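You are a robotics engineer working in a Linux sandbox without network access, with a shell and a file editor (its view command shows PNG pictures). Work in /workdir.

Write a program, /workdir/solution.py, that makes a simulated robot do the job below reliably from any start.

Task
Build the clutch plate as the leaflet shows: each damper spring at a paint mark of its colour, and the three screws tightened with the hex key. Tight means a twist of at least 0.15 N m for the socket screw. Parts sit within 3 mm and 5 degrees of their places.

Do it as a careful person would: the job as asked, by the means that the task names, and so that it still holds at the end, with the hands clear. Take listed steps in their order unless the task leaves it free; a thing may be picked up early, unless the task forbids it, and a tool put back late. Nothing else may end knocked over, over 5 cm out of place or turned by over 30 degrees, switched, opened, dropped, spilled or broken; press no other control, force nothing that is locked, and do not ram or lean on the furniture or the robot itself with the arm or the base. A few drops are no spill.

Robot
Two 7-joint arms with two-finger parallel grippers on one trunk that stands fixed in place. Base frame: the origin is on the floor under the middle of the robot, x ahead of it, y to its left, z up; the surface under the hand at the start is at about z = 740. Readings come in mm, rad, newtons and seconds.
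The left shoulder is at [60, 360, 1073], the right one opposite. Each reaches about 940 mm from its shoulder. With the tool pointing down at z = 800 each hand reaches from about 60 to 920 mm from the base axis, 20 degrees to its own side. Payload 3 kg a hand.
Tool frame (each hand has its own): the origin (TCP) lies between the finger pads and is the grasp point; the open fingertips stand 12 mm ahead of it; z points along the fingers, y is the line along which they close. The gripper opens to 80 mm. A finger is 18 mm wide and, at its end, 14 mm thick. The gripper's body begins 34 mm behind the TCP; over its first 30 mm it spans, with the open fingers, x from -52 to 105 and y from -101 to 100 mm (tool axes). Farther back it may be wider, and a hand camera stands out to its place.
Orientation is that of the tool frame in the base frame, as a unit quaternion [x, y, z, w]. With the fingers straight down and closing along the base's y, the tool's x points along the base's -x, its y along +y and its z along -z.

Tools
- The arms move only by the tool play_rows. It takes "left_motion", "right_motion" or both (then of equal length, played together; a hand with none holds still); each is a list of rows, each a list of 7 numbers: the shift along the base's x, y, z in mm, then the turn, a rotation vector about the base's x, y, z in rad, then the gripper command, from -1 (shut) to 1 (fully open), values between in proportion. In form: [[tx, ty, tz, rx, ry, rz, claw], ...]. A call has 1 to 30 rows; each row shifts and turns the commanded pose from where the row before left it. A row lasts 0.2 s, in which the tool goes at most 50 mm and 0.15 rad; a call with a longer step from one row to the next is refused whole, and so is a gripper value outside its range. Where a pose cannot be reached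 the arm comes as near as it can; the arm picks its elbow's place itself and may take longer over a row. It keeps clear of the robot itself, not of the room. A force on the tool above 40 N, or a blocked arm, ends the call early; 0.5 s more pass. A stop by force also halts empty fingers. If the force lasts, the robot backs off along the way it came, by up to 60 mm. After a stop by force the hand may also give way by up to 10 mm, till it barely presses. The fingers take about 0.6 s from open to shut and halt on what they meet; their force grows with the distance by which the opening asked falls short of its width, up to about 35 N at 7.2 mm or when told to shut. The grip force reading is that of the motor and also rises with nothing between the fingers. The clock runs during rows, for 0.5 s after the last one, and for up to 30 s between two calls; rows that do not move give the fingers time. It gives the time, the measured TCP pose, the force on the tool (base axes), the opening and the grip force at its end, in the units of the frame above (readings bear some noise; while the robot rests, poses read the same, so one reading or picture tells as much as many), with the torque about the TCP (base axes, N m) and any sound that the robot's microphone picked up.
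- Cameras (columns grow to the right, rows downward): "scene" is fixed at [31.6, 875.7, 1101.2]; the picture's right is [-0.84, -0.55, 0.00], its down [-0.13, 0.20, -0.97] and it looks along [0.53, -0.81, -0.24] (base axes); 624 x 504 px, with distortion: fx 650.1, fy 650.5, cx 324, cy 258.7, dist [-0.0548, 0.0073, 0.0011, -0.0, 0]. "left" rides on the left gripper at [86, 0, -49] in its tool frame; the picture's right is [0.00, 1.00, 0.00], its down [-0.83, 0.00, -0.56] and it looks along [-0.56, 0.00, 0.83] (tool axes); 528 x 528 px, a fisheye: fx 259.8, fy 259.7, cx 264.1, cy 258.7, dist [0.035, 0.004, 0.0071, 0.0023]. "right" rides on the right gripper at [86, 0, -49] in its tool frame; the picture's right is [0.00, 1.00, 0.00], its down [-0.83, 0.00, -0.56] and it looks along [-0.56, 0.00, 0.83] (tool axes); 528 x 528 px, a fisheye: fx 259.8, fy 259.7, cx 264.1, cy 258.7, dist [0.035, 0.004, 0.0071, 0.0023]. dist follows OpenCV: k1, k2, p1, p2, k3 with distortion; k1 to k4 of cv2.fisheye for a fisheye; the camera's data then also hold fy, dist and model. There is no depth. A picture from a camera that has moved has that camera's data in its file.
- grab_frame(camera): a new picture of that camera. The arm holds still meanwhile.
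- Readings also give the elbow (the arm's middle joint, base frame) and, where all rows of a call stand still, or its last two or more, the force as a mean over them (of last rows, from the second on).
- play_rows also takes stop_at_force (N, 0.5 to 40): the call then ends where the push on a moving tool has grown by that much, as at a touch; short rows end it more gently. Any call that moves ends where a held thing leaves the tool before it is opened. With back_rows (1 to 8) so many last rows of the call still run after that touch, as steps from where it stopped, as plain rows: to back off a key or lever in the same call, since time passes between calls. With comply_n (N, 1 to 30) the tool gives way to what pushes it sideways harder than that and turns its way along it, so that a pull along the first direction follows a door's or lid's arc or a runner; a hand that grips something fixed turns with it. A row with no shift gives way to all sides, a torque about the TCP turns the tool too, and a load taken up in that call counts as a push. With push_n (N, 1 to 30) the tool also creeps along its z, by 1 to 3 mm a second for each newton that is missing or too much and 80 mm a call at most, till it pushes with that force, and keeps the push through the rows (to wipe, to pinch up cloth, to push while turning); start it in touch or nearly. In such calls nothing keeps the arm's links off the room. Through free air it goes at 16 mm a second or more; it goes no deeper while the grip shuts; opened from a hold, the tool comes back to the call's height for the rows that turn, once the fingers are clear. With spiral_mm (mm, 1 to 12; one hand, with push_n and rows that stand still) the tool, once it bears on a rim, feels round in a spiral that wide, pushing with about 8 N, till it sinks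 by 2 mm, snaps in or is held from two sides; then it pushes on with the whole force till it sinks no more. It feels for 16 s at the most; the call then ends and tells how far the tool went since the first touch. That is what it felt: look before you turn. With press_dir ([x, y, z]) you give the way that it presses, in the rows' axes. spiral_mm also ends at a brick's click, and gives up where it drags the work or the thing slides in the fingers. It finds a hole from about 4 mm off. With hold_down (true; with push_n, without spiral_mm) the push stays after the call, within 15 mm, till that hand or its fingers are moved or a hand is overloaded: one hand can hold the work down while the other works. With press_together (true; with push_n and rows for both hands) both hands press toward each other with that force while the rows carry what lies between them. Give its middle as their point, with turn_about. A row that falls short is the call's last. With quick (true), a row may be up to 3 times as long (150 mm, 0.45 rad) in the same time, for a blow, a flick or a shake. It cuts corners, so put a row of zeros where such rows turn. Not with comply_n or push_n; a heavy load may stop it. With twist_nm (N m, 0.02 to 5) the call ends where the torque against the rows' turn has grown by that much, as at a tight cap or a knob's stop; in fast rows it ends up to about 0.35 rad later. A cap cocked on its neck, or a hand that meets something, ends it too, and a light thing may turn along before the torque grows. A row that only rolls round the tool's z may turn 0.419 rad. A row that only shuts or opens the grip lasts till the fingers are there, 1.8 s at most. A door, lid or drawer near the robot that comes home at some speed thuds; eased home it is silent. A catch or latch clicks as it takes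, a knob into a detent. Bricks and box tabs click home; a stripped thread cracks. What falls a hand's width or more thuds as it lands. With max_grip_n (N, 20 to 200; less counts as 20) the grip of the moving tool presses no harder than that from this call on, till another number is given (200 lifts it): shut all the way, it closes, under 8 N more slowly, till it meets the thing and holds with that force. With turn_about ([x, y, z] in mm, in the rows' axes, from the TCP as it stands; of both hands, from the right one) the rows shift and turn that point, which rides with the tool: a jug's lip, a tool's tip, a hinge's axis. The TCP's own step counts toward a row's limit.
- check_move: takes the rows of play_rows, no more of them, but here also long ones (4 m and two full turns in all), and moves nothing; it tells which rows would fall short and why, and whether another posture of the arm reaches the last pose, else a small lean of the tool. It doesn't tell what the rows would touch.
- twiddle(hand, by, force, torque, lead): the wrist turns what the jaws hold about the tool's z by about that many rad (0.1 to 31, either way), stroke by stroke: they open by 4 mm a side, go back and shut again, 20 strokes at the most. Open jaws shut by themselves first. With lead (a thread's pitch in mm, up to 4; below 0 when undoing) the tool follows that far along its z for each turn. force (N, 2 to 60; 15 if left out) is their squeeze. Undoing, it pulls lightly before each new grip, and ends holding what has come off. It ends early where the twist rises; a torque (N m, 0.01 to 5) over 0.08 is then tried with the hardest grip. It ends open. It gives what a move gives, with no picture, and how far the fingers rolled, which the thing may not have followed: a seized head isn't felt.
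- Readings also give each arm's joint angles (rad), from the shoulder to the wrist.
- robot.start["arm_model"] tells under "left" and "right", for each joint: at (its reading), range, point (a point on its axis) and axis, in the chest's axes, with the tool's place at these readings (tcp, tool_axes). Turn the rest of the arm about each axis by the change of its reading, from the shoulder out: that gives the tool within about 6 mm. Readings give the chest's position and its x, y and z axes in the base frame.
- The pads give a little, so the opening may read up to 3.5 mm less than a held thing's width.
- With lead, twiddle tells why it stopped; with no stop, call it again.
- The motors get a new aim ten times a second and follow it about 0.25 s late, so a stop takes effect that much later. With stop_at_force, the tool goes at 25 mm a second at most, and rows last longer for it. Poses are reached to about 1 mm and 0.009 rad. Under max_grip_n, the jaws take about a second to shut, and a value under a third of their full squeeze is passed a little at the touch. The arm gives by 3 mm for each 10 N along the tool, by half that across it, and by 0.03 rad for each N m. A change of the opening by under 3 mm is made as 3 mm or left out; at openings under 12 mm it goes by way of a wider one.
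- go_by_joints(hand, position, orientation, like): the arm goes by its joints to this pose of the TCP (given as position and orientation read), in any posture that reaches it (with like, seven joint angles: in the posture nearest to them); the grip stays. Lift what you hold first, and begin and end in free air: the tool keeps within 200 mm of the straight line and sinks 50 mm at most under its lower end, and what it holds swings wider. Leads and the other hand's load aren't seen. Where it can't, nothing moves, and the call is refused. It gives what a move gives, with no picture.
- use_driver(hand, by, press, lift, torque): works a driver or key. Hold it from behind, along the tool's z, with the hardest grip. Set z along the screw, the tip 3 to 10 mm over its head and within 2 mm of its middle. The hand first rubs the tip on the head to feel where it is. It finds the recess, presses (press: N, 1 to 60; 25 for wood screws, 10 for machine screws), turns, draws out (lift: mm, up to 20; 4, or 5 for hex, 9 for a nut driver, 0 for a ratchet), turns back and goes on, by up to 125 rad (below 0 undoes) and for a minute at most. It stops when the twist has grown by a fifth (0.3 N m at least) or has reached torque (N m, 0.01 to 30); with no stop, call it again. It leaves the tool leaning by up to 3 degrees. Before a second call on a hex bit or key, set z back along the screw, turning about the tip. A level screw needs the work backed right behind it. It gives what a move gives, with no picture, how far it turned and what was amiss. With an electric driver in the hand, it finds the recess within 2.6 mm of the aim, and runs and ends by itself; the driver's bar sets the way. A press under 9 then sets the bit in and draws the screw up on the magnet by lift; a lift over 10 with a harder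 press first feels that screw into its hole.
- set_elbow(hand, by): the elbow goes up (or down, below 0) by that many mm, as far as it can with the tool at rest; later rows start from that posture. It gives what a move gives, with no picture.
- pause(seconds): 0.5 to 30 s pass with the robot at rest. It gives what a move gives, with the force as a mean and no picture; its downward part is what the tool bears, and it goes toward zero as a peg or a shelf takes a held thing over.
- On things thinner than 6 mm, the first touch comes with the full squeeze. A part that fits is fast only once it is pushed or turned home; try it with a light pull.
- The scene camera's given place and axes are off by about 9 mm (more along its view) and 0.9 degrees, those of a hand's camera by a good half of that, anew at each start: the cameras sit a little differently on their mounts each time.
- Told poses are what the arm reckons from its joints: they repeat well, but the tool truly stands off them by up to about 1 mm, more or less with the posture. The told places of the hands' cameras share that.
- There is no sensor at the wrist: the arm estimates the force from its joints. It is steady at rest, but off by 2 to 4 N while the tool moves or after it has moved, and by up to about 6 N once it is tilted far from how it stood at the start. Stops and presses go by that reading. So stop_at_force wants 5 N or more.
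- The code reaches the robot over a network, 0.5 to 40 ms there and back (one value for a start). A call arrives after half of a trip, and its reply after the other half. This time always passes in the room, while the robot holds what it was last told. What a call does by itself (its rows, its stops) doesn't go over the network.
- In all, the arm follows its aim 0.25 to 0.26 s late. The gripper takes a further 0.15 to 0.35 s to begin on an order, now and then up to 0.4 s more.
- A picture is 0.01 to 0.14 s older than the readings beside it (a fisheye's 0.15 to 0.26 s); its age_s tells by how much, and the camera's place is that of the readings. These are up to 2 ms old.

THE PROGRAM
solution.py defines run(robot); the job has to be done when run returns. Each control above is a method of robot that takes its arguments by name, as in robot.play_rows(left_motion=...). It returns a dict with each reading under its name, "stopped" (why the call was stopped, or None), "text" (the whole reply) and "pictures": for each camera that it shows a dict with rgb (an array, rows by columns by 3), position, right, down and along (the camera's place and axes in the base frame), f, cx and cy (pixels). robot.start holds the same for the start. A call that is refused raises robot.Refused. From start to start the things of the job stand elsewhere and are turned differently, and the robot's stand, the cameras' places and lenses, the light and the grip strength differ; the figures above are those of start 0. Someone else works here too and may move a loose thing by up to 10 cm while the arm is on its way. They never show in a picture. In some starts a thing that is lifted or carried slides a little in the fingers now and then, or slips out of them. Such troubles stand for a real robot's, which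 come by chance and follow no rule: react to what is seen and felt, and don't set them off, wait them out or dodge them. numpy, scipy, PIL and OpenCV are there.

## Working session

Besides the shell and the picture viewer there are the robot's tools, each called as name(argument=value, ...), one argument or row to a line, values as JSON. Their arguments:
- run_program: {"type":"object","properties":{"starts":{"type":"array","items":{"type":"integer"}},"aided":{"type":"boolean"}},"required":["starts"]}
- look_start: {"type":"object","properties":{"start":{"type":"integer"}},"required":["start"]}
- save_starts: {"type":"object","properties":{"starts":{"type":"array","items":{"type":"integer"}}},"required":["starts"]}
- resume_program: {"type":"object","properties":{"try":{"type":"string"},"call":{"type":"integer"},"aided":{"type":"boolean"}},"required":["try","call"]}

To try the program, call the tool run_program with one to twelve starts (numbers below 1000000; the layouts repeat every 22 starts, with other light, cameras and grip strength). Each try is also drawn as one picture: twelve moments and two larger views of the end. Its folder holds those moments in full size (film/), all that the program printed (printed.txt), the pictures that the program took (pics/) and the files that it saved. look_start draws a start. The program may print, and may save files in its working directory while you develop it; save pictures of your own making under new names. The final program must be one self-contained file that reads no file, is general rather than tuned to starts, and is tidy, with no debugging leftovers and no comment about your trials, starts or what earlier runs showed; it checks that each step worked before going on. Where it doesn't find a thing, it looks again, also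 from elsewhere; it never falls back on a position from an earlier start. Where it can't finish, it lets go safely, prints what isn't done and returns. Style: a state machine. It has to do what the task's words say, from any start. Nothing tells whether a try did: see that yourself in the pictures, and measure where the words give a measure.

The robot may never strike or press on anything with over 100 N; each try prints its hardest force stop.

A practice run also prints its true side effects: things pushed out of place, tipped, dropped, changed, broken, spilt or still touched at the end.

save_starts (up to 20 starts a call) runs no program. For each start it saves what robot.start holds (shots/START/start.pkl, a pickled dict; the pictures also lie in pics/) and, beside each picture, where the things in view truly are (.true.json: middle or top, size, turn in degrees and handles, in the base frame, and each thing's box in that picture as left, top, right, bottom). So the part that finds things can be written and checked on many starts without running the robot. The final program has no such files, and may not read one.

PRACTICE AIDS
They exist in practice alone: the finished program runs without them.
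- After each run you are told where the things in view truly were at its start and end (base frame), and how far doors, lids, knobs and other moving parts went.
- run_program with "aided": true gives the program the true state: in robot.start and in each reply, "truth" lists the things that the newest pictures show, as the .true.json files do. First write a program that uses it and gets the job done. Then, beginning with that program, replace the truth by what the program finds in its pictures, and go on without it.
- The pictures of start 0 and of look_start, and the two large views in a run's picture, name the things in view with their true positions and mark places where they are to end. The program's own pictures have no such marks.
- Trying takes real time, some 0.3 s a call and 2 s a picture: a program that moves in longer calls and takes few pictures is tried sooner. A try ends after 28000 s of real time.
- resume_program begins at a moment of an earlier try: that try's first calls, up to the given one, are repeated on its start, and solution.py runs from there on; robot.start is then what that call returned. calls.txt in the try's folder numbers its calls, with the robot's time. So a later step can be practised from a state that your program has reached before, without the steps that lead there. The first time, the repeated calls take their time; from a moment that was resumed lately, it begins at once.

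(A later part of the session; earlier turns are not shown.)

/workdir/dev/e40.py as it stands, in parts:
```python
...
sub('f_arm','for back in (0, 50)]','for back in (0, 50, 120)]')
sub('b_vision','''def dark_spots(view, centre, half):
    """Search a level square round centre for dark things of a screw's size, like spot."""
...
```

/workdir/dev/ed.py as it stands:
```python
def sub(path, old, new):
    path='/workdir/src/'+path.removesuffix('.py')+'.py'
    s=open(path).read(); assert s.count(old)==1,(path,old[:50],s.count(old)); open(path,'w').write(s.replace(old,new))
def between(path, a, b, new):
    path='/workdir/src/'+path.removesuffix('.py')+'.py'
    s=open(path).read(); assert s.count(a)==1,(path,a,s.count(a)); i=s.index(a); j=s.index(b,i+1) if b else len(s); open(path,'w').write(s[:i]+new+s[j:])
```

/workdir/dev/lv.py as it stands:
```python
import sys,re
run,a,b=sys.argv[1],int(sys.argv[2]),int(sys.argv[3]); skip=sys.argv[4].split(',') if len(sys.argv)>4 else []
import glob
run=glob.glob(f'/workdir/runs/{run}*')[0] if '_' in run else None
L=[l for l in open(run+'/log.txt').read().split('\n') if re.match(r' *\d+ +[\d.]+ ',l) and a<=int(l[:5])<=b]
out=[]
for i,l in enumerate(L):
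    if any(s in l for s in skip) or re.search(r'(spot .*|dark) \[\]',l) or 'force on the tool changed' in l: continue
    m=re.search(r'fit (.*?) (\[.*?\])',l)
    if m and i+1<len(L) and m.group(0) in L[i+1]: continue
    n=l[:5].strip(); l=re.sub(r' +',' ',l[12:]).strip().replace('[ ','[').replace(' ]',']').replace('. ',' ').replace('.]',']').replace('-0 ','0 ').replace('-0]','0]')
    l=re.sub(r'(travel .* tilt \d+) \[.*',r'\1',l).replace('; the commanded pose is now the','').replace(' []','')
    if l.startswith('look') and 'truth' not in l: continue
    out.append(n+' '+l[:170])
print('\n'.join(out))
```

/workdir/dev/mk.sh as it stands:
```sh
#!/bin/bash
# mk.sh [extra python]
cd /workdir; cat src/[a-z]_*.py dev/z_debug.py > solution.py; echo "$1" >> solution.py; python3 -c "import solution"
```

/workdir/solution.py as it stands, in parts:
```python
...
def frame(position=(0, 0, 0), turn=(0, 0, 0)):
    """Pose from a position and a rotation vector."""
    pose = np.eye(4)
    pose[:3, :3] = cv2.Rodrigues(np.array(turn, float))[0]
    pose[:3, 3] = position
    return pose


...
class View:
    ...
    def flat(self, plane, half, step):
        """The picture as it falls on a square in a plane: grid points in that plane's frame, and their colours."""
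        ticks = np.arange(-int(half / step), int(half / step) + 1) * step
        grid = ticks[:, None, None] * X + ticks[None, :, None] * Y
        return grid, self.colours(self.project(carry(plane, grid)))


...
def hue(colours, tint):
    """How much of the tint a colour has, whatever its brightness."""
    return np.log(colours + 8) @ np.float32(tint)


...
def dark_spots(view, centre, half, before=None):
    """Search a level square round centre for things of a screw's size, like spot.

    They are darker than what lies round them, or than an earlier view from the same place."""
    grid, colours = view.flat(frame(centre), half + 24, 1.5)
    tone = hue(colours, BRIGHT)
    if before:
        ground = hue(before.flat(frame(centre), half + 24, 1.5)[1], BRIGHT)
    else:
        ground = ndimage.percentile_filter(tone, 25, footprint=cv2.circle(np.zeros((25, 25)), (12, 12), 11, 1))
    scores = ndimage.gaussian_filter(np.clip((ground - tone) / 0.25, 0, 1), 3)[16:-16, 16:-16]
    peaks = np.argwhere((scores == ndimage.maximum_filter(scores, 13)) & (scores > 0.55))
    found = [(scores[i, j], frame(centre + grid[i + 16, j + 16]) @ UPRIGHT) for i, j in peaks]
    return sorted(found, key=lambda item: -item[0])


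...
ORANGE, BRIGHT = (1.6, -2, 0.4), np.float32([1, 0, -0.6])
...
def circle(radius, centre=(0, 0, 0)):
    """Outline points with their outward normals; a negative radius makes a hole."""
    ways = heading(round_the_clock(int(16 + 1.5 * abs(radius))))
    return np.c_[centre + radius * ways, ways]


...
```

```bash
cd /workdir/dev; python - <<'E'
from ed import *
sub('b_vision','''        ground = hue(before.flat(frame(centre), half + 24, 1.5)[1], BRIGHT)
    else:
        ground = ndimage.percentile_filter(tone, 25, footprint=cv2.circle(np.zeros((25, 25)), (12, 12), 11, 1))
''','''        least, ground = 0.25, ndimage.minimum_filter(hue(before.flat(frame(centre), half + 24, 1.5)[1], BRIGHT), 3)
    else:
        least, ground = 0.55, ndimage.percentile_filter(tone, 25, footprint=cv2.circle(np.zeros((25, 25)), (12, 12), 11, 1))
''')
sub('b_vision','& (scores > 0.55))','& (scores > least))')
E
cd ..; rm -rf dev/src_v10; cp -r src dev/src_v10; dev/mk.sh; tail -3 solution.py; python -m pyflakes src/h_job.py 2>/dev/null | head -1; cat dev/t65.py | head -30
```

```text
RESUME = None
def HOOK(job, state): return state

# offline walk through the whole job on the true start places
from st import *
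import json,time,sys,lib
from multiprocessing import Pool
KIND={'splined hub':HUB,'damper cover':COVER,'friction washer':WASHER,'blue preload ring':BLUE_RING,'red damper spring':RED_SPRING,'yellow damper spring':YELLOW_SPRING,'socket screw':SCREW}
CS=[((0,5,17),(547,70)),((1,13),(447,-80)),((2,),(747,-30)),((3,4,7,12),(497,70)),((6,),(697,-80)),((8,15),(497,20)),((9,10),(497,-80)),((11,18),(597,20)),((14,20,21),(547,-30)),((16,19),(547,20))]
def truth(s):
    T={}
    for f in glob.glob(f'/workdir/shots/{s}/pics/*.true.json'):
        d=json.load(open(f)); d=d if isinstance(d,list) else d.get('things',d)
        for t in d: T[(t['name'],tuple(t['centre']))]=t
    return list(T.values())
def settle(a,p):
    a.goal=a.pose=p; q,k=a.postures(p)
    if k.min()<np.inf: a.joints=q[np.nanargmin(k+length(q-a.joints)**2)]
def follow(a,poses,**k):
    P=np.array([a.goal,*poses]); assert length(np.diff(place_of(P),axis=0)).max()<49 and turn_between(P[1:],P[:-1]).max()<.149,('step',length(np.diff(place_of(P),axis=0)).max(),turn_between(P[1:],P[:-1]).max())
    if a.load:
        a.zs+=[p[2,3] for p in poses]; h=a.room.heights(4,a.room.loose)
        if len(poses)>4 and apart(poses[0],poses[-1])>5:
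            a.low=min(a.low,min(a.room.headroom(h,carry(p,a.points())) for p in poses))
            if max(a.postures(p)[1].min() for p in poses)==np.inf: a.how+='X'+''.join('x' if a.postures(p)[1].min()==np.inf else '-' for p in poses)+str([(place_of(p).round().tolist(),round(np.degrees(slant_of(p)))) for p in poses if a.postures(p)[1].min()==np.inf][:1])
    for p in poses: settle(a,p)
    return True
def swing(a,p,q):
    if a.load: a.how+='J'; a.zs+=[p[2,3]]*10
    a.goal=a.pose=p; a.joints=q; return True
Arm.follow=follow; Arm.swing=swing; Arm.look=lambda a:None; Arm.play=lambda a,*x,**k:True
Arm.zs=[]; Arm.how=''; Arm.low=99
def one(s):
```

run_program(
  starts=[300,301,302,303,304,305,306,307,308,309,310,311],
  aided=false,
)

```text
start 300: the program ran to its end; ended at 1280 s after 925 calls; force stops 0; side effects: none; picture: runs/030_start300/film.png
truly, at the start (base frame, mm): splined hub middle [607.0, 232.0, 768.0], turned -90.0 degrees; damper cover middle [621.0, -354.0, 759.0], turned -167.0 degrees; friction washer middle [473.0, -220.0, 761.0], turned -90.0 degrees; friction washer middle [473.0, -370.0, 761.0], turned -90.0 degrees; blue preload ring middle [473.0, -295.0, 761.0], turned -90.0 degrees; red damper spring middle [466.0, 354.0, 762.0], turned 154.0 degrees; yellow damper spring middle [412.0, 366.0, 762.0], turned 22.0 degrees; red damper spring middle [444.0, 264.0, 762.0], turned 173.0 degrees; yellow damper spring middle [385.0, 215.0, 762.0], turned 172.0 degrees; red damper spring middle [483.0, 169.0, 762.0], turned -90.0 degrees; yellow damper spring middle [421.0, 169.0, 762.0], turned -90.0 degrees; socket screw middle [405.0, -210.0, 763.0], turned -90.0 degrees; socket screw middle [405.0, -258.0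, 763.0], turned -90.0 degrees; socket screw middle [368.0, -321.0, 750.0], turned -162.0 degrees; long hex key middle [403.0, -380.0, 810.0], turned -90.0 degrees; lined clutch disc middle [547.0, -30.0, 788.0], turned -90.0 degrees
truly, at the end (base frame, mm): splined hub middle [547.0, -30.0, 797.0], turned -90.0 degrees; damper cover middle [547.0, -30.0, 799.0], turned 149.0 degrees; red damper spring middle [546.0, -82.0, 784.0], turned 0.0 degrees; yellow damper spring middle [547.0, 22.0, 784.0], turned 0.0 degrees; red damper spring middle [591.0, -4.0, 784.0], turned 120.0 degrees; yellow damper spring middle [591.0, -56.0, 784.0], turned -119.0 degrees; red damper spring middle [502.0, -4.0, 784.0], turned -120.0 degrees; yellow damper spring middle [502.0, -55.0, 784.0], turned 120.0 degrees; socket screw middle [582.0, 31.0, 793.0], turned 45.0 degrees; socket screw middle [582.0, -91.0, 793.0], turned 78.0 degrees; socket screw middle [477.0, -30.0, 793.0], turned 163.0 degrees
t=1280 real=6596 ['130:the fingers met something on their way to the red ']

start 301: the program ran to its end; ended at 1535 s after 1108 calls; force stops 0; side effects: none; picture: runs/030_start301/film.png
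truly, at the start (base frame, mm): splined hub middle [557.0, 282.0, 768.0], turned -90.0 degrees; damper cover middle [557.0, -238.0, 759.0], turned -90.0 degrees; friction washer middle [423.0, -170.0, 761.0], turned -90.0 degrees; friction washer middle [423.0, -320.0, 761.0], turned -90.0 degrees; blue preload ring middle [423.0, -245.0, 761.0], turned -90.0 degrees; red damper spring middle [537.0, 405.0, 762.0], turned -38.0 degrees; yellow damper spring middle [366.0, 409.0, 762.0], turned 81.0 degrees; red damper spring middle [433.0, 287.0, 762.0], turned -90.0 degrees; yellow damper spring middle [407.0, 352.0, 762.0], turned -62.0 degrees; red damper spring middle [433.0, 219.0, 762.0], turned -90.0 degrees; yellow damper spring middle [371.0, 219.0, 762.0], turned -90.0 degrees; socket screw middle [310.0, -143.0, 750.0], turned 140.0 degrees; socket screw middle [355.0, -208.0, 763.0], turned -90.0 degrees; socket screw middle [355.0, -256.0, 763.0], turned -90.0 degrees; lined clutch disc middle [497.0, 20.0, 788.0], turned -90.0 degrees; clutch plate leaflet middle [784.0, -30.0, 873.0], turned -95.0 degrees
truly, at the end (base frame, mm): splined hub middle [497.0, 19.0, 797.0], turned -90.0 degrees; damper cover middle [497.0, 20.0, 799.0], turned -90.0 degrees; friction washer middle [497.0, 20.0, 788.0], turned -103.0 degrees; blue preload ring middle [498.0, 19.0, 791.0], turned 12.0 degrees; red damper spring middle [497.0, -32.0, 784.0], turned -180.0 degrees; yellow damper spring middle [497.0, 72.0, 784.0], turned -180.0 degrees; red damper spring middle [452.0, 46.0, 784.0], turned -120.0 degrees; yellow damper spring middle [452.0, -6.0, 784.0], turned -60.0 degrees; red damper spring middle [542.0, 45.0, 784.0], turned 120.0 degrees; yellow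 damper spring middle [543.0, -6.0, 784.0], turned -120.0 degrees; socket screw middle [427.0, 20.0, 793.0], turned 121.0 degrees; socket screw middle [532.0, 80.0, 793.0], turned 158.0 degrees; socket screw middle [532.0, -41.0, 793.0], turned -151.0 degrees
t=1535 real=8026 ['80:the hub is no longer rightly in the jaws', '223:the yellow spring is no longer rightly in the jaws', '323:the yellow spring is not where it was seen']

start 302: the program ran to its end; ended at 1373 s after 1019 calls; force stops 0; side effects: none; picture: runs/030_start302/film.png
truly, at the start (base frame, mm): splined hub middle [662.0, 334.0, 768.0], turned -82.0 degrees; damper cover middle [607.0, -238.0, 759.0], turned -90.0 degrees; friction washer middle [473.0, -170.0, 761.0], turned -90.0 degrees; friction washer middle [473.0, -320.0, 761.0], turned -90.0 degrees; blue preload ring middle [473.0, -245.0, 761.0], turned -90.0 degrees; red damper spring middle [440.0, 338.0, 762.0], turned -131.0 degrees; yellow damper spring middle [354.0, 371.0, 750.0], turned 139.0 degrees; red damper spring middle [542.0, 314.0, 762.0], turned 106.0 degrees; yellow damper spring middle [380.0, 268.0, 762.0], turned -5.0 degrees; red damper spring middle [483.0, 219.0, 762.0], turned -90.0 degrees; yellow damper spring middle [421.0, 219.0, 762.0], turned -90.0 degrees; socket screw middle [405.0, -160.0, 763.0], turned -90.0 degrees; socket screw middle [353.0, -186.0, 746.0], turned 152.0 degrees; socket screw middle [367.0, -246.0, 746.0], turned 180.0 degrees; long hex key middle [403.0, -330.0, 810.0], turned -90.0 degrees; clutch plate leaflet middle [814.0, -92.0, 873.0], turned -91.0 degrees
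truly, at the end (base frame, mm): splined hub middle [547.0, 20.0, 797.0], turned -90.0 degrees; damper cover middle [547.0, 20.0, 799.0], turned -90.0 degrees; red damper spring middle [502.0, 46.0, 784.0], turned -120.0 degrees; yellow damper spring middle [547.0, 72.0, 784.0], turned 0.0 degrees; red damper spring middle [547.0, -32.0, 784.0], turned 0.0 degrees; yellow damper spring middle [592.0, -6.0, 784.0], turned 60.0 degrees; red damper spring middle [592.0, 46.0, 784.0], turned 120.0 degrees; yellow damper spring middle [502.0, -6.0, 784.0], turned 120.0 degrees; socket screw middle [582.0, -41.0, 793.0], turned -67.0 degrees; socket screw middle [582.0, 81.0, 793.0], turned 93.0 degrees; socket screw middle [477.0, 20.0, 793.0], turned -52.0 degrees
t=1373 real=7238 []

start 303: the program ran to its end; ended at 1257 s after 1099 calls; force stops 1, the hardest at 40 N; side effects: clutch screw0 on the floor; picture: runs/030_start303/film.png
truly, at the start (base frame, mm): splined hub middle [631.0, 396.0, 768.0], turned -154.0 degrees; damper cover middle [616.0, -212.0, 759.0], turned -88.0 degrees; friction washer middle [473.0, -120.0, 761.0], turned -90.0 degrees; friction washer middle [473.0, -270.0, 761.0], turned -90.0 degrees; blue preload ring middle [473.0, -195.0, 761.0], turned -90.0 degrees; red damper spring middle [494.0, 437.0, 762.0], turned 158.0 degrees; yellow damper spring middle [421.0, 405.0, 762.0], turned -90.0 degrees; red damper spring middle [483.0, 337.0, 762.0], turned -90.0 degrees; yellow damper spring middle [421.0, 337.0, 762.0], turned -90.0 degrees; red damper spring middle [601.0, 246.0, 762.0], turned 134.0 degrees; yellow damper spring middle [421.0, 269.0, 762.0], turned -90.0 degrees; socket screw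 middle [364.0, -122.0, 746.0], turned -127.0 degrees; socket screw middle [405.0, -158.0, 763.0], turned -90.0 degrees; socket screw middle [405.0, -206.0, 763.0], turned -90.0 degrees; long hex key middle [403.0, -280.0, 810.0], turned -90.0 degrees; lined clutch disc middle [547.0, 70.0, 788.0], turned -90.0 degrees
truly, at the end (base frame, mm): splined hub middle [543.0, 70.0, 797.0], turned 29.0 degrees; damper cover middle [581.0, -220.0, 759.0], turned -30.0 degrees; friction washer middle [543.0, 70.0, 788.0], turned 157.0 degrees; blue preload ring middle [543.0, 70.0, 791.0], turned -78.0 degrees; red damper spring middle [542.0, 18.0, 784.0], turned -1.0 degrees; yellow damper spring middle [587.0, 43.0, 784.0], turned -121.0 degrees; red damper spring middle [497.0, 97.0, 784.0], turned -121.0 degrees; yellow damper spring middle [497.0, 45.0, 784.0], turned 119.0 degrees; red damper spring middle [588.0, 95.0, 784.0], turned 119.0 degrees; yellow damper spring middle [543.0, 122.0, 784.0], turned 179.0 degrees; socket screw middle [285.0, -257.0, 6.0], turned 171.0 degrees; socket screw middle [390.0, -156.0, 763.0], turned -77.0 degrees; socket screw middle [390.0, -204.0, 763.0], turned -87.0 degrees
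Not in place: cover, screw, screw, screw, hex key. Screws put in but not tightened: 0
t=1257 real=6633 ['214:the yellow spring is not where it was seen', '466:the cover does not go in', '555:the cover does not go in', '644:the cover does not go in', '733:the cover does not go in']

start 304: the program ran to its end; ended at 1142 s after 830 calls; force stops 0; side effects: none; picture: runs/030_start304/film.png
truly, at the start (base frame, mm): splined hub middle [708.0, 329.0, 768.0], turned -173.0 degrees; damper cover middle [678.0, -333.0, 759.0], turned -132.0 degrees; friction washer middle [523.0, -170.0, 761.0], turned -90.0 degrees; friction washer middle [523.0, -320.0, 761.0], turned -90.0 degrees; blue preload ring middle [523.0, -245.0, 761.0], turned -90.0 degrees; red damper spring middle [538.0, 419.0, 762.0], turned 37.0 degrees; yellow damper spring middle [459.0, 469.0, 750.0], turned -179.0 degrees; red damper spring middle [542.0, 311.0, 762.0], turned 4.0 degrees; yellow damper spring middle [426.0, 308.0, 762.0], turned 170.0 degrees; red damper spring middle [533.0, 219.0, 762.0], turned -90.0 degrees; yellow damper spring middle [471.0, 219.0, 762.0], turned -90.0 degrees; socket screw middle [429.0, -151.0, 758.0], turned -7.0 degrees; socket screw middle [455.0, -208.0, 763.0], turned -90.0 degrees; socket screw middle [455.0, -256.0, 763.0], turned -90.0 degrees; long hex key middle [453.0, -330.0, 810.0], turned -90.0 degrees; lined clutch disc middle [597.0, 20.0, 788.0], turned -90.0 degrees
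truly, at the end (base frame, mm): splined hub middle [597.0, 20.0, 797.0], turned 30.0 degrees; damper cover middle [597.0, 20.0, 799.0], turned -90.0 degrees; friction washer middle [598.0, 20.0, 788.0], turned 151.0 degrees; blue preload ring middle [598.0, 21.0, 791.0], turned -30.0 degrees; red damper spring middle [552.0, 46.0, 784.0], turned 61.0 degrees; yellow damper spring middle [597.0, 72.0, 784.0], turned -180.0 degrees; red damper spring middle [597.0, -32.0, 784.0], turned 0.0 degrees; yellow damper spring middle [642.0, -5.0, 784.0], turned -120.0 degrees; red damper spring middle [642.0, 46.0, 784.0], turned -60.0 degrees; yellow damper spring middle [552.0, -6.0, 784.0], turned 121.0 degrees; socket screw middle [632.0, 81.0, 793.0], turned -120.0 degrees; socket screw middle [632.0, -41.0, 793.0], turned 160.0 degrees; socket screw middle [527.0, 20.0, 793.0], turned -157.0 degrees
t=1142 real=6241 []

start 305: the program ran to its end; ended at 1362 s after 1065 calls; force stops 0; side effects: none; picture: runs/030_start305/film.png
truly, at the start (base frame, mm): splined hub middle [643.0, 363.0, 768.0], turned 130.0 degrees; damper cover middle [622.0, -327.0, 759.0], turned -172.0 degrees; friction washer middle [473.0, -170.0, 761.0], turned -90.0 degrees; friction washer middle [473.0, -320.0, 761.0], turned -90.0 degrees; blue preload ring middle [473.0, -245.0, 761.0], turned -90.0 degrees; red damper spring middle [469.0, 433.0, 757.0], turned 86.0 degrees; yellow damper spring middle [377.0, 435.0, 750.0], turned 27.0 degrees; red damper spring middle [493.0, 321.0, 762.0], turned -172.0 degrees; yellow damper spring middle [378.0, 324.0, 762.0], turned 95.0 degrees; red damper spring middle [483.0, 219.0, 762.0], turned -90.0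 degrees; yellow damper spring middle [385.0, 261.0, 762.0], turned 89.0 degrees; socket screw middle [405.0, -160.0, 763.0], turned -90.0 degrees; socket screw middle [367.0, -207.0, 750.0], turned 161.0 degrees; socket screw middle [405.0, -256.0, 763.0], turned -90.0 degrees; long hex key middle [403.0, -330.0, 810.0], turned -90.0 degrees; lined clutch disc middle [547.0, 20.0, 788.0], turned -90.0 degrees
truly, at the end (base frame, mm): splined hub middle [547.0, 20.0, 797.0], turned 30.0 degrees; damper cover middle [547.0, 21.0, 799.0], turned 150.0 degrees; red damper spring middle [503.0, 46.0, 784.0], turned 60.0 degrees; yellow damper spring middle [547.0, 72.0, 784.0], turned 0.0 degrees; red damper spring middle [547.0, -32.0, 784.0], turned -180.0 degrees; yellow damper spring middle [502.0, -6.0, 784.0], turned -60.0 degrees; red damper spring middle [592.0, 46.0, 784.0], turned 119.0 degrees; yellow damper spring middle [592.0, -6.0, 784.0], turned 59.0 degrees; socket screw middle [582.0, -41.0, 794.0], turned -116.0 degrees; socket screw middle [582.0, 80.0, 794.0], turned -161.0 degrees; socket screw middle [477.0, 20.0, 794.0], turned -169.0 degrees
Not in place: hex key. Screws put in but not tightened: 3
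t=1362 real=5761 ['542:the screw is not where it was seen', '813:no hex key is within reach', '838:no hex key is within reach', '863:no hex key is within reach', '888:no hex key is within reach']

start 306: the program ran to its end; ended at 1136 s after 859 calls; force stops 0; side effects: none; picture: runs/030_start306/film.png
truly, at the start (base frame, mm): splined hub middle [607.0, 232.0, 768.0], turned -90.0 degrees; damper cover middle [607.0, -288.0, 759.0], turned -90.0 degrees; friction washer middle [473.0, -220.0, 761.0], turned -90.0 degrees; friction washer middle [473.0, -370.0, 761.0], turned -90.0 degrees; blue preload ring middle [473.0, -295.0, 761.0], turned -90.0 degrees; red damper spring middle [504.0, 338.0, 762.0], turned 37.0 degrees; yellow damper spring middle [345.0, 444.0, 750.0], turned -135.0 degrees; red damper spring middle [483.0, 237.0, 762.0], turned -90.0 degrees; yellow damper spring middle [378.0, 221.0, 762.0], turned -12.0 degrees; red damper spring middle [483.0, 169.0, 762.0], turned -90.0 degrees; yellow damper spring middle [421.0, 169.0, 762.0], turned -90.0 degrees; socket screw middle [361.0, -152.0, 750.0], turned 179.0 degrees; socket screw middle [405.0, -258.0, 763.0], turned -90.0 degrees; socket screw middle [405.0, -306.0, 763.0], turned -90.0 degrees; lined clutch disc middle [547.0, -30.0, 788.0], turned -90.0 degrees; clutch plate leaflet middle [821.0, 12.0, 873.0], turned -87.0 degrees
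truly, at the end (base frame, mm): splined hub middle [547.0, -30.0, 797.0], turned -90.0 degrees; damper cover middle [548.0, -30.0, 799.0], turned -90.0 degrees; blue preload ring middle [548.0, -30.0, 791.0], turned -121.0 degrees; red damper spring middle [502.0, -4.0, 784.0], turned 60.0 degrees; yellow damper spring middle [547.0, 22.0, 784.0], turned 180.0 degrees; red damper spring middle [547.0, -82.0, 784.0], turned 0.0 degrees; yellow damper spring middle [592.0, -56.0, 784.0], turned 60.0 degrees; red damper spring middle [593.0, -4.0, 784.0], turned 120.0 degrees; yellow damper spring middle [502.0, -56.0, 784.0], turned 120.0 degrees; socket screw middle [477.0, -30.0, 793.0], turned -110.0 degrees; socket screw middle [582.0, 30.0, 793.0], turned 89.0 degrees; socket screw middle [582.0, -91.0, 793.0], turned -143.0 degrees
t=1136 real=5876 ['163:the left arm did not get to its place']

start 307: the program ran to its end; ended at 1178 s after 874 calls; force stops 0; side effects: none; picture: runs/030_start307/film.png
truly, at the start (base frame, mm): splined hub middle [631.0, 325.0, 768.0], turned 154.0 degrees; damper cover middle [617.0, -344.0, 759.0], turned 92.0 degrees; friction washer middle [473.0, -220.0, 761.0], turned -90.0 degrees; friction washer middle [473.0, -370.0, 761.0], turned -90.0 degrees; blue preload ring middle [473.0, -295.0, 761.0], turned -90.0 degrees; red damper spring middle [470.0, 266.0, 762.0], turned 4.0 degrees; yellow damper spring middle [363.0, 289.0, 757.0], turned 179.0 degrees; red damper spring middle [483.0, 237.0, 762.0], turned -89.0 degrees; yellow damper spring middle [394.0, 219.0, 762.0], turned 142.0 degrees; red damper spring middle [596.0, 158.0, 762.0], turned -73.0 degrees; yellow damper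 spring middle [421.0, 169.0, 762.0], turned -90.0 degrees; socket screw middle [358.0, -211.0, 750.0], turned -159.0 degrees; socket screw middle [405.0, -258.0, 763.0], turned -90.0 degrees; socket screw middle [405.0, -306.0, 763.0], turned -90.0 degrees; long hex key middle [403.0, -380.0, 810.0], turned -90.0 degrees; lined clutch disc middle [547.0, -30.0, 788.0], turned -90.0 degrees
truly, at the end (base frame, mm): splined hub middle [547.0, -30.0, 797.0], turned 30.0 degrees; damper cover middle [547.0, -30.0, 799.0], turned 30.0 degrees; friction washer middle [547.0, -30.0, 788.0], turned -69.0 degrees; blue preload ring middle [547.0, -29.0, 791.0], turned -111.0 degrees; red damper spring middle [547.0, -82.0, 784.0], turned 0.0 degrees; yellow damper spring middle [547.0, 22.0, 784.0], turned -180.0 degrees; red damper spring middle [502.0, -4.0, 784.0], turned 60.0 degrees; yellow damper spring middle [502.0, -56.0, 784.0], turned -60.0 degrees; red damper spring middle [592.0, -4.0, 784.0], turned -60.0 degrees; yellow damper spring middle [592.0, -56.0, 784.0], turned 59.0 degrees; socket screw middle [477.0, -30.0, 793.0], turned -131.0 degrees; socket screw middle [582.0, 31.0, 793.0], turned 86.0 degrees; socket screw middle [582.0, -91.0, 793.0], turned -141.0 degrees
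t=1178 real=6252 []

start 308: the program ran to its end; ended at 1345 s after 1043 calls; force stops 0; side effects: none; picture: runs/030_start308/film.png
truly, at the start (base frame, mm): splined hub middle [607.0, 332.0, 768.0], turned -90.0 degrees; damper cover middle [611.0, -266.0, 759.0], turned -179.0 degrees; friction washer middle [473.0, -120.0, 761.0], turned -90.0 degrees; friction washer middle [473.0, -270.0, 761.0], turned -90.0 degrees; blue preload ring middle [473.0, -195.0, 761.0], turned -90.0 degrees; red damper spring middle [560.0, 445.0, 762.0], turned -109.0 degrees; yellow damper spring middle [421.0, 405.0, 762.0], turned -90.0 degrees; red damper spring middle [472.0, 310.0, 762.0], turned -180.0 degrees; yellow damper spring middle [421.0, 337.0, 762.0], turned -90.0 degrees; red damper spring middle [483.0, 269.0, 762.0], turned -90.0 degrees; yellow damper spring middle [421.0, 269.0, 762.0], turned -90.0 degrees; socket screw middle [359.0, -36.0, 750.0], turned 148.0 degrees; socket screw middle [405.0, -158.0, 763.0], turned -90.0 degrees; socket screw middle [357.0, -198.0, 750.0], turned -165.0 degrees; long hex key middle [403.0, -280.0, 810.0], turned -90.0 degrees; lined clutch disc middle [547.0, 70.0, 788.0], turned -90.0 degrees
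truly, at the end (base frame, mm): splined hub middle [547.0, 70.0, 797.0], turned -90.0 degrees; damper cover middle [547.0, 70.0, 799.0], turned -90.0 degrees; red damper spring middle [547.0, 18.0, 784.0], turned -180.0 degrees; yellow damper spring middle [502.0, 44.0, 784.0], turned 120.0 degrees; red damper spring middle [592.0, 96.0, 784.0], turned 120.0 degrees; yellow damper spring middle [547.0, 121.0, 784.0], turned 0.0 degrees; red damper spring middle [502.0, 96.0, 784.0], turned 60.0 degrees; yellow damper spring middle [592.0, 44.0, 784.0], turned -120.0 degrees; socket screw middle [582.0, 130.0, 794.0], turned 98.0 degrees; socket screw middle [582.0, 9.0, 794.0], turned 126.0 degrees; socket screw middle [477.0, 70.0, 794.0], turned 131.0 degrees
Not in place: hex key. Screws put in but not tightened: 3
t=1345 real=5782 ['792:no hex key is within reach', '817:no hex key is within reach', '842:no hex key is within reach', '867:no hex key is within reach', '892:no hex key is within reach']

start 309: the program ran to its end; ended at 1624 s after 1165 calls; force stops 0; side effects: none; picture: runs/030_start309/film.png
truly, at the start (base frame, mm): splined hub middle [515.0, 295.0, 768.0], turned 149.0 degrees; damper cover middle [507.0, -338.0, 759.0], turned -90.0 degrees; friction washer middle [373.0, -270.0, 761.0], turned -90.0 degrees; friction washer middle [373.0, -420.0, 761.0], turned -90.0 degrees; blue preload ring middle [373.0, -345.0, 761.0], turned -90.0 degrees; red damper spring middle [364.0, 219.0, 762.0], turned -13.0 degrees; yellow damper spring middle [313.0, 293.0, 762.0], turned 134.0 degrees; red damper spring middle [383.0, 187.0, 762.0], turned -90.0 degrees; yellow damper spring middle [321.0, 187.0, 762.0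], turned -90.0 degrees; red damper spring middle [500.0, 150.0, 762.0], turned -157.0 degrees; yellow damper spring middle [321.0, 119.0, 762.0], turned -90.0 degrees; socket screw middle [305.0, -260.0, 763.0], turned -90.0 degrees; socket screw middle [252.0, -313.0, 746.0], turned -57.0 degrees; socket screw middle [305.0, -356.0, 763.0], turned -90.0 degrees; clutch plate leaflet middle [745.0, -94.0, 873.0], turned -86.0 degrees; lined clutch disc middle [447.0, -80.0, 788.0], turned -90.0 degrees
truly, at the end (base frame, mm): splined hub middle [447.0, -80.0, 797.0], turned 150.0 degrees; damper cover middle [448.0, -80.0, 799.0], turned 150.0 degrees; red damper spring middle [492.0, -55.0, 784.0], turned -60.0 degrees; yellow damper spring middle [448.0, -28.0, 784.0], turned 0.0 degrees; red damper spring middle [402.0, -54.0, 784.0], turned 60.0 degrees; yellow damper spring middle [402.0, -106.0, 784.0], turned 120.0 degrees; red damper spring middle [447.0, -132.0, 784.0], turned -180.0 degrees; yellow damper spring middle [492.0, -106.0, 784.0], turned -121.0 degrees; socket screw middle [482.0, -20.0, 793.0], turned -76.0 degrees; socket screw middle [377.0, -80.0, 793.0], turned 130.0 degrees; socket screw middle [482.0, -141.0, 793.0], turned -55.0 degrees
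t=1624 real=7904 ['133:the hub is not where it was seen', '181:the hub cannot be grasped there']

start 310: the program ran to its end; ended at 1411 s after 1021 calls; force stops 0; side effects: none; picture: runs/030_start310/film.png
truly, at the start (base frame, mm): splined hub middle [794.0, 338.0, 768.0], turned -76.0 degrees; damper cover middle [807.0, -288.0, 759.0], turned -90.0 degrees; friction washer middle [673.0, -220.0, 761.0], turned -90.0 degrees; friction washer middle [673.0, -370.0, 761.0], turned -90.0 degrees; blue preload ring middle [673.0, -295.0, 761.0], turned -90.0 degrees; red damper spring middle [662.0, 347.0, 762.0], turned 120.0 degrees; yellow damper spring middle [661.0, 285.0, 762.0], turned -72.0 degrees; red damper spring middle [683.0, 237.0, 762.0], turned -90.0 degrees; yellow damper spring middle [588.0, 220.0, 762.0], turned 111.0 degrees; red damper spring middle [683.0, 169.0, 762.0], turned -90.0 degrees; yellow damper spring middle [621.0, 169.0, 762.0], turned -90.0 degrees; socket screw middle [605.0, -210.0, 763.0], turned -90.0 degrees; socket screw middle [605.0, -258.0, 763.0], turned -90.0 degrees; socket screw middle [552.0, -286.0, 746.0], turned -124.0 degrees; long hex key middle [603.0, -380.0, 810.0], turned -90.0 degrees; lined clutch disc middle [747.0, -30.0, 788.0], turned -90.0 degrees
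truly, at the end (base frame, mm): splined hub middle [747.0, -30.0, 797.0], turned 150.0 degrees; damper cover middle [747.0, -30.0, 799.0], turned 150.0 degrees; red damper spring middle [792.0, -4.0, 784.0], turned 120.0 degrees; yellow damper spring middle [747.0, 22.0, 784.0], turned 0.0 degrees; red damper spring middle [747.0, -82.0, 784.0], turned 0.0 degrees; yellow damper spring middle [791.0, -56.0, 784.0], turned 60.0 degrees; red damper spring middle [702.0, -4.0, 784.0], turned 59.0 degrees; yellow damper spring middle [702.0, -56.0, 784.0], turned -60.0 degrees; socket screw middle [677.0, -30.0, 793.0], turned 48.0 degrees; socket screw middle [782.0, -90.0, 793.0], turned -151.0 degrees; socket screw middle [782.0, 31.0, 793.0], turned 32.0 degrees
t=1411 real=7807 ['220:the yellow spring is not where it was seen']

start 311: the program ran to its end; ended at 612 s after 433 calls; force stops 7, the hardest at 51 N; side effects: clutch disc was pushed out of place; picture: runs/030_start311/film.png
truly, at the start (base frame, mm): splined hub middle [604.0, 408.0, 768.0], turned -142.0 degrees; damper cover middle [557.0, -188.0, 759.0], turned -90.0 degrees; friction washer middle [423.0, -120.0, 761.0], turned -90.0 degrees; friction washer middle [423.0, -270.0, 761.0], turned -90.0 degrees; blue preload ring middle [423.0, -195.0, 761.0], turned -90.0 degrees; red damper spring middle [412.0, 440.0, 762.0], turned -12.0 degrees; yellow damper spring middle [312.0, 511.0, 750.0], turned 34.0 degrees; red damper spring middle [433.0, 337.0, 762.0], turned -90.0 degrees; yellow damper spring middle [371.0, 337.0, 762.0], turned -90.0 degrees; red damper spring middle [433.0, 269.0, 762.0], turned -90.0 degrees; yellow damper spring middle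 [371.0, 269.0, 762.0], turned -90.0 degrees; socket screw middle [355.0, -110.0, 763.0], turned -90.0 degrees; socket screw middle [311.0, -134.0, 750.0], turned 176.0 degrees; socket screw middle [317.0, -195.0, 747.0], turned -84.0 degrees; long hex key middle [353.0, -280.0, 810.0], turned -90.0 degrees; lined clutch disc middle [497.0, 70.0, 788.0], turned -90.0 degrees
truly, at the end (base frame, mm): splined hub middle [493.0, 296.0, 800.0], turned 55.0 degrees; damper cover middle [557.0, -188.0, 759.0], turned -90.0 degrees; friction washer middle [522.0, 181.0, 779.0], turned 158.0 degrees; friction washer middle [493.0, 295.0, 792.0], turned 149.0 degrees; blue preload ring middle [493.0, 295.0, 794.0], turned -97.0 degrees; red damper spring middle [548.0, 225.0, 784.0], turned -31.0 degrees; yellow damper spring middle [496.0, 227.0, 784.0], turned 29.0 degrees; red damper spring middle [470.0, 182.0, 784.0], turned 89.0 degrees; yellow damper spring middle [495.0, 136.0, 784.0], turned -31.0 degrees; red damper spring middle [547.0, 135.0, 784.0], turned 29.0 degrees; yellow damper spring middle [574.0, 179.0, 784.0], turned -91.0 degrees; socket screw middle [355.0, -110.0, 763.0], turned -90.0 degrees; socket screw middle [311.0, -134.0, 750.0], turned 176.0 degrees; socket screw middle [317.0, -195.0, 747.0], turned -84.0 degrees
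Not in place: preload ring, cover, screw, screw, screw, hex key. Screws put in but not tightened: 0
t=612 real=3843 ['384:the preload ring does not go in', '432:no preload ring is within reach']
```

```bash
cd /workdir; python dev/lv.py 030_start305 780 815 "spot red" | cut -c1-190 | head -40; echo; python dev/lv.py 030_start308 760 795 | cut -c1-190 | head -40
```

```text
781 fit hex key [776, 781] q=0.64 [403.1 -329.3 859.6] d [0 0.3 0] deg [0 0 0]
781 fit hex key [781] q=0.69 [403.2 -328.5 859.7] d [0.1 0.8 0.1] deg [0 0 0]
781 aim hex key [403.1 -329.3 859.6] axis [89.8 0] cost 4.6 hold 0 0.0 slant 0 truth
781 grip right 34 -> 33.9
783 feel [403.1 -329.3 859.6] off [0 0 0.3] F [0.8, -0.7, 0.7] w 33.9
784 grip right 0 -> 15.1
787 fit KEY_HANDLE [787] q=0.24 [402.8 -330.6 903.9] d [0 -1.3 0] deg [0 0 0]
787 fit KEY_SHAFT [787] q=0.98 [402.8 -330.6 903.9] d [0 0 0] deg [0 0 -0.1]
787 fit KEY_HANDLE [787] q=0.23 [402.8 -330.6 903.9] d [0 0 0] deg [0 0 0]
787 fit KEY_SHAFT [787] q=0.98 [402.8 -330.6 903.9] d [0 0 0] deg [0 0 0]
787 key tip in tool [-1.3 0.3 108.3] handle [-1.4 0 0.3] err
787 STATE gauge_key hex key 1
789 ! play_rows stopped in row 22 (right hand): the held thing left the tool; the commanded pose is now th
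789 TROUBLE the right arm was stopped on its way
789 STATE recover hex key 1
791 STATE find hex key 1
792 travel right [558 -227.5 1010] yaw -30 tilt 0
794 loose
795 travel right [502.5 -221.4 1010] yaw 0 tilt 0
797 loose
798 travel right [632.3 -321.8 1010] yaw 0 tilt 0
800 loose
801 travel right [452.2 -361.3 998] yaw 0 tilt 0
803 loose
804 travel right [553.2 18.4 1038] yaw 0 tilt 0
806 loose
807 travel right [452.9 -81.3 1010] yaw 0 tilt 0
809 loose
810 travel right [400 -360 1370] yaw 0 tilt 0
811 travel left [511 221 998.5] yaw 0 tilt 0
813 loose
813 TROUBLE no hex key is within reach
813 STATE recover hex key 1
815 STATE find hex key 1

760 fit hex key [755, 760] q=0.67 [402.9 -280 859.6] d [0.1 0.2 0] deg [0 0 0]
760 fit hex key [760] q=0.72 [402.8 -281.5 858.8] d [-0.1 -1.5 -0.8] deg [0 0 0]
760 aim hex key [402.9 -280 859.6] axis [89.9 0] cost 4.4 hold 0 0.0 slant 0 truth
760 grip right 34 -> 33.8
762 feel [402.9 -280 859.6] off [0.2 0.1 -0.1] F [-0.9, 0.3, 0.6] w 33.8
763 grip right 0 -> 14.8
766 fit KEY_HANDLE [766] q=0.35 [402.8 -280.2 904.8] d [0 0.3 0] deg [0 0 0]
766 fit KEY_SHAFT [766] q=1.00 [402.8 -280.2 904.8] d [0 0 0] deg [0 -0.3 0]
766 fit KEY_HANDLE [766] q=0.34 [402.8 -280.1 904.8] d [0 0.1 0] deg [0 0 0]
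766 fit KEY_SHAFT [766] q=1.00 [402.8 -280.1 904.8] d [0 0 0] deg [0 0 0]
766 key tip in tool [-0.5 0 108] handle [0.2 0 0] err
766 STATE gauge_key hex key 1
768 ! play_rows stopped in row 23 (right hand): the held thing left the tool; the commanded pose is now th
768 TROUBLE the right arm was stopped on its way
768 STATE recover hex key 1
770 STATE find hex key 1
771 travel right [564.3 -145.1 994.1] yaw 0 tilt 0
773 loose
774 travel right [502.3 -168.4 994.1] yaw 0 tilt 0
776 loose
777 travel right [632.2 -268.5 994.1] yaw 0 tilt 0
779 loose
780 travel right [452.2 -308.4 982.1] yaw 0 tilt 0
782 loose
783 travel right [552.5 71.6 1022.1] yaw 0 tilt 0
785 loose
786 travel right [452.4 -28.4 994.1] yaw 0 tilt 0
788 loose
789 travel right [400 -360 1370] yaw 0 tilt 0
790 travel left [507.6 261.2 995.9] yaw 0 tilt 0
792 loose
792 TROUBLE no hex key is within reach
792 STATE recover hex key 1
794 STATE find hex key 1
795 travel left [400 470 1250] yaw 0 tilt 0
```

```bash
cd /workdir; python dev/lv.py 030_start311 275 390 "spot" | cut -c1-190 | head -90
```

```text
275 fit yellow spring [275] q=0.79 [495.6 122.9 790.2] d [-0.9 0.8 5.9] deg [0 0 0.1]
275 STATE next_step friction washer 7
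275 STATE find friction washer 7
276 travel left [400 470 1250] yaw 0 tilt 0
277 travel right [468 -241.4 870.6] yaw 30 tilt 0
279 fit friction washer [279] q=0.65 [423 -270.2 763.3] d [-0.6 -0.7 0] deg [0 0 0]
279 aim friction washer [423 -270.2 763.3] axis [0 0] cost 4.4 hold 2 0.8 slant 6 truth
279 STATE pick friction washer 7
280 grip right 68 -> 67.9
283 travel right [424 -270.8 804.6] yaw 150 tilt 6
285 fit friction washer [279, 285] q=0.63 [423 -270.2 763.3] d [0.4 -0.1 0] deg [0 0 0]
285 fit friction washer [285] q=0.70 [423.3 -270.4 763.5] d [0.3 -0.2 0.2] deg [0 0 0]
285 aim friction washer [423 -270.2 763.3] axis [4.5 0] cost 6.2 hold 0 0 slant 0 truth
285 grip right 68 -> 67.9
287 feel [423 -270.2 770.9] off [0.3 0.4 -0.3] F [-0.3, -0.1, 0.8] w 67.9
288 grip right 0 -> 57.7
291 STATE place friction washer 7
294 travel right [497.3 69.6 836.6] yaw 20 tilt 0
296 fit MARKS [296] q=0.58 [497.5 69.9 778.3] d [0.1 0.3 0] deg [0 0 0]
298 feel [497.4 69.8 806.1] off [0.4 0.5 -0.1] F [0.5, 0.3, 1.1] w 57.7
299 grip right 63.7 -> 63.7
300 STATE check friction washer 7
301 grip right 48 -> 47.6
304 travel right [497.5 69.6 814.3] yaw 0 tilt 0
305 feel [497.5 69.6 796.3] off [0.3 0.1 6.2] F [1.4, -0.4, 0.6] w 47.6
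306 pat 0.2
308 travel right [554.1 71.8 877.6] yaw 0 tilt 0
310 fit friction washer [310] q=0.38 [497.7 70.5 791.1] d [0.2 0.9 0.8] deg [0 0 0.1]
310 STATE next_step preload ring 6
310 STATE find preload ring 6
311 travel right [474.2 -193.4 869.6] yaw 0 tilt 0
313 fit preload ring [313] q=0.83 [422.9 -195.3 762.3] d [-0.7 0.3 0] deg [0 0 -0.1]
313 aim preload ring [422.9 -195.3 762.3] axis [-0.1 0] cost 1.2 hold 0 0 slant 0 truth
313 STATE pick preload ring 6
314 grip right 68 -> 67.6
315 travel right [422.9 -195.3 804.7] yaw 0 tilt 0
317 fit preload ring [313, 317] q=0.67 [422.8 -195.2 762.3] d [0 -0.1 0] deg [0 0 0]
317 fit preload ring [317] q=0.73 [422.9 -195.1 762.2] d [0.1 0.1 -0.1] deg [0 0 0]
317 aim preload ring [422.8 -195.2 762.3] axis [3.1 0] cost 1.2 hold 0 0 slant 0 truth
317 grip right 68 -> 67.6
319 feel [422.8 -195.2 770.9] off [-0.1 0.1 -0.3] F [0.2, -1.4, 1.5] w 67.6
320 grip right 0 -> 57.7
323 STATE place preload ring 6
325 travel right [497.3 69.6 839.5] yaw -10 tilt 0
327 fit MARKS [327] q=0.59 [497.6 69.8 778.3] d [0.1 0.2 0] deg [0 0 0]
329 ! play_rows stopped in row 9 (right hand): the held thing left the tool
329 feel [497.4 69.9 809] off [-0.3 -0.2 7.1] F [0.6, 1.5, 0.3] w 47.8
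332 feel [498.3 69.9 809] off [-1 0 7.3] F [-3.5, -2.0, -1.1] w 42.4
335 feel [497.9 70.6 809] off [-0.5 -0.8 7.3] F [-6.0, -0.9, -2.1] w 42.4
338 feel [497 70.6 809] off [0.7 -0.5 7.1] F [-5.3, -5.6, -0.8] w 42.4
341 feel [496.5 69.9 809] off [0.7 0.4 7.2] F [-0.8, -4.5, -2.0] w 42.4
344 feel [497 69.1 809] off [0.3 1.1 7.4] F [-1.4, 0.1, -1.9] w 42.4
347 feel [497.9 69.1 809] off [-0.5 0.3 7.3] F [-1.5, 1.1, -0.3] w 42.4
350 feel [499.1 69.9 809] off [-1.6 -0.1 7.1] F [-4.0, -2.8, -2.1] w 42.4
353 feel [498.9 70.7 809] off [-1.4 -0.9 7.2] F [-2.0, 0.7, -1.1] w 42.4
356 feel [498.3 71.3 809] off [-0.8 -1.1 7.3] F [-4.7, -1.4, -1.6] w 42.4
359 feel [497.4 71.6 809] off [0.1 -1.2 7.3] F [-4.2, -5.1, -0.6] w 42.4
362 feel [496.6 71.3 809] off [0.8 -0.9 7] F [-0.1, -1.4, -1.8] w 42.4
365 feel [496 70.7 809] off [1 -0.2 7.1] F [0.1, -1.2, -1.2] w 42.4
368 feel [495.7 69.9 809] off [1 -0.1 7.2] F [2.3, 0.5, -0.9] w 42.4
371 feel [496 69 809] off [0.8 0.6 6.9] F [2.0, 1.4, -1.4] w 42.4
374 feel [496.6 68.4 809] off [0.2 1 7.2] F [5.3, 2.5, -2.7] w 42.4
377 feel [497.4 68.2 809] off [-0.9 1.4 7.5] F [1.6, 0.6, 0.1] w 42.4
380 feel [498.3 68.4 809] off [-1.4 0.9 7.3] F [-2.7, 1.0, 1.1] w 42.4
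383 feel [498.9 69 809] off [-1.7 0.5 7.3] F [-0.1, 1.6, 1.8] w 42.4
384 TROUBLE the preload ring does not go in
384 STATE recover preload ring 6
387 ! play_rows stopped in row 10 (right hand): the force on the tool passed its limit at 51 N (the readin
387 TROUBLE the right arm was stopped on its way
387 STATE recover preload ring 6
390 ! play_rows stopped in row 8 (right hand): the force on the tool passed its limit at 40 N (the reading
390 TROUBLE the right arm was stopped on its way
390 STATE recover preload ring 6
```

```bash
cd /workdir; grep -n "passed its limit\|MARKS" runs/030_start303/log.txt | cut -c1-170 | head -30; python dev/lv.py 030_start303 0 50 "spot" | cut -c1-190 | head -40
```

```text
15:  13   16.3    fit MARKS [4] q=0.80 [547.4  67.9 777.3] d [ 0.4 -0.1 -1. ] deg [ 0.1 -0.2 -0.6]
17:  13   16.3    fit MARKS [7] q=0.85 [549.7  69.  777.6] d [ 0.7  1.  -0.7] deg [ 0.2  0.2 -0.5]
19:  13   16.3    fit MARKS [10] q=0.81 [548.4  68.7 776.9] d [ 1.4 -1.3 -1.4] deg [ 0.1 -0.  -0.6]
21:  13   16.3    fit MARKS [13] q=0.85 [548.1  71.2 777.5] d [ 1.1  1.2 -0.8] deg [-0.2  0.2 -0.6]
32:  26   35.6    fit MARKS [17] q=0.70 [543.3  74.1 781.2] d [0.1 0.5 2.9] deg [-0.2  0.3 -0.4]
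34:  26   35.6    fit MARKS [20] q=0.82 [542.8  67.9 780.6] d [-0.4  0.2  2.3] deg [-0.4  0.1 -0.4]
36:  26   35.6    fit MARKS [23] q=0.79 [541.4  67.5 781.9] d [-1.7  1.9  3.6] deg [-0.5 -0.  -0.5]
38:  26   35.6    fit MARKS [26] q=0.80 [547.3  64.8 781.2] d [ 0.1 -0.9  2.9] deg [-0.1 -0.6 -0.5]
72:  48   61.7    fit MARKS [48] q=0.58 [547.4  70.6 778.3] d [0.3 0.4 0. ] deg [0. 0. 0.]
118:  85  109.7    fit MARKS [85] q=0.29 [546.8  69.9 778.3] d [-0.3  0.2  0. ] deg [0. 0. 0.]
199: 139  171.1    fit MARKS [139] q=0.41 [547.   70.1 778.3] d [-0.2  0.4  0. ] deg [0. 0. 0.]
238: 167  204.0    fit MARKS [167] q=0.39 [546.9  69.7 778.3] d [-0.3  0.1  0. ] deg [0. 0. 0.]
276: 195  236.7    fit MARKS [195] q=0.47 [547.1  69.5 778.3] d [-0.1 -0.1  0. ] deg [0. 0. 0.]
357: 247  291.1    fit MARKS [247] q=0.36 [547.   69.8 778.3] d [-0.2  0.2  0. ] deg [0. 0. 0.]
394: 275  323.7    fit MARKS [275] q=0.46 [546.7  69.3 778.3] d [-0.4 -0.3  0. ] deg [0. 0. 0.]
438: 310  364.4    fit MARKS [310] q=0.42 [547.   69.3 778.3] d [-0.2 -0.3  0. ] deg [0. 0. 0.]
479: 346  412.5    fit MARKS [346] q=0.58 [546.9  70.4 778.3] d [-0.2  0.2  0. ] deg [0. 0. 0.]
514: 377  447.4    fit MARKS [377] q=0.53 [547.2  70.3 778.3] d [0.1 0.1 0. ] deg [0. 0. 0.]
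547: 401  476.4    ! play_rows stopped in row 1 (right hand): the force on the tool passed its limit at 40 N (the reading []
554: 409  484.6    fit MARKS [409] q=0.12 [545.7  69.8 778.3] d [-1.4 -0.4  0. ] deg [0. 0. 0.]
635: 498  579.0    fit MARKS [498] q=0.09 [546.2  69.7 778.3] d [-0.9 -0.5  0. ] deg [0. 0. 0.]
716: 587  677.3    fit MARKS [587] q=0.10 [546.3  69.7 778.3] d [-0.8 -0.6  0. ] deg [0. 0. 0.]
797: 676  772.9    fit MARKS [676] q=0.09 [546.   69.6 778.3] d [-1.1 -0.6  0. ] deg [0. 0. 0.]
879: 766  901.7    fit MARKS [766] q=0.09 [546.9  69.6 778.3] d [-0.2 -0.6  0. ] deg [0. 0. 0.]
960: 855  996.6    fit MARKS [855] q=0.15 [546.7  70.  778.3] d [-0.4 -0.2  0. ] deg [0. 0. 0.]
1041: 944 1094.0    fit MARKS [944] q=0.12 [546.2  70.  778.3] d [-0.9 -0.2  0. ] deg [0. 0. 0.]
1122:1033 1189.3    fit MARKS [1033] q=0.14 [545.9  70.  778.3] d [-1.3 -0.2  0. ] deg [0. 0. 0.]
0 STATE find_disc 0
0 STATE calibrate 0
1 travel right [400 -360 1370] yaw 0 tilt 0
2 travel left [561.9 19.1 909] yaw -69 tilt 0
5 travel left [566.6 -5.4 909] yaw 0 tilt 0
8 travel left [566.6 138.6 909] yaw 0 tilt 0
11 travel left [560.8 113.4 909] yaw 69 tilt 0
13 fit MARKS [4] q=0.80 [547.4 67.9 777.3] d [0.4 -0.1 -1] deg [0.1 -0.2 -0.6]
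13 fit MARKS [7] q=0.85 [549.7 69 777.6] d [0.7 1 -0.7] deg [0.2 0.2 -0.5]
13 fit MARKS [10] q=0.81 [548.4 68.7 776.9] d [1.4 -1.3 -1.4] deg [0.1 0 -0.6]
13 fit MARKS [13] q=0.85 [548.1 71.2 777.5] d [1.1 1.2 -0.8] deg [-0.2 0.2 -0.6]
14 travel left [400 470 1250] yaw 0 tilt 0
15 travel right [565.6 23.1 909.1] yaw -69 tilt 0
18 travel right [570.3 -2.1 909.1] yaw 0 tilt 0
21 travel right [570.3 141.9 909.1] yaw 0 tilt 0
24 travel right [565 116.4 909.1] yaw 69 tilt 0
26 fit MARKS [17] q=0.70 [543.3 74.1 781.2] d [0.1 0.5 2.9] deg [-0.2 0.3 -0.4]
26 fit MARKS [20] q=0.82 [542.8 67.9 780.6] d [-0.4 0.2 2.3] deg [-0.4 0.1 -0.4]
26 fit MARKS [23] q=0.79 [541.4 67.5 781.9] d [-1.7 1.9 3.6] deg [-0.5 0 -0.5]
26 fit MARKS [26] q=0.80 [547.3 64.8 781.2] d [0.1 -0.9 2.9] deg [-0.1 -0.6 -0.5]
26 STATE next_step friction washer 15
26 STATE find friction washer 15
27 travel right [498.1 -169.8 1006.1] yaw 0 tilt 0
30 travel right [510.7 -152 867.1] yaw -40 tilt 0
32 fit friction washer [32] q=0.58 [473.2 -119.8 763.3] d [-0.5 -0.6 0] deg [0 0 0]
32 aim friction washer [473.2 -119.8 763.3] axis [0 0] cost 0.5 hold 0 0 slant 0 truth
32 STATE pick friction washer 15
33 grip right 68 -> 68.0
35 travel right [473.2 -119.8 804.7] yaw -40 tilt 0
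37 fit friction washer [32, 37] q=0.58 [473.1 -119.4 763.3] d [0 0 0] deg [0 0 0]
37 fit friction washer [37] q=0.79 [472.9 -119.2 763.6] d [-0.2 0.2 0.3] deg [0 0 0]
37 aim friction washer [473.1 -119.4 763.3] axis [2.7 0] cost 0.5 hold 0 0 slant 0 truth
37 grip right 68 -> 68.0
39 feel [473.1 -119.4 770.9] off [-0.4 -0.2 0] F [0.6, -0.5, 1.4] w 68.0
40 grip right 0 -> 57.9
43 STATE place friction washer 15
46 travel right [546.9 70.1 821.9] yaw 30 tilt 0
48 fit MARKS [48] q=0.58 [547.4 70.6 778.3] d [0.3 0.4 0] deg [0 0 0]
50 feel [547.2 70.5 791.4] off [0 0.3 -0.1] F [2.0, -0.1, 1.6] w 57.9
```

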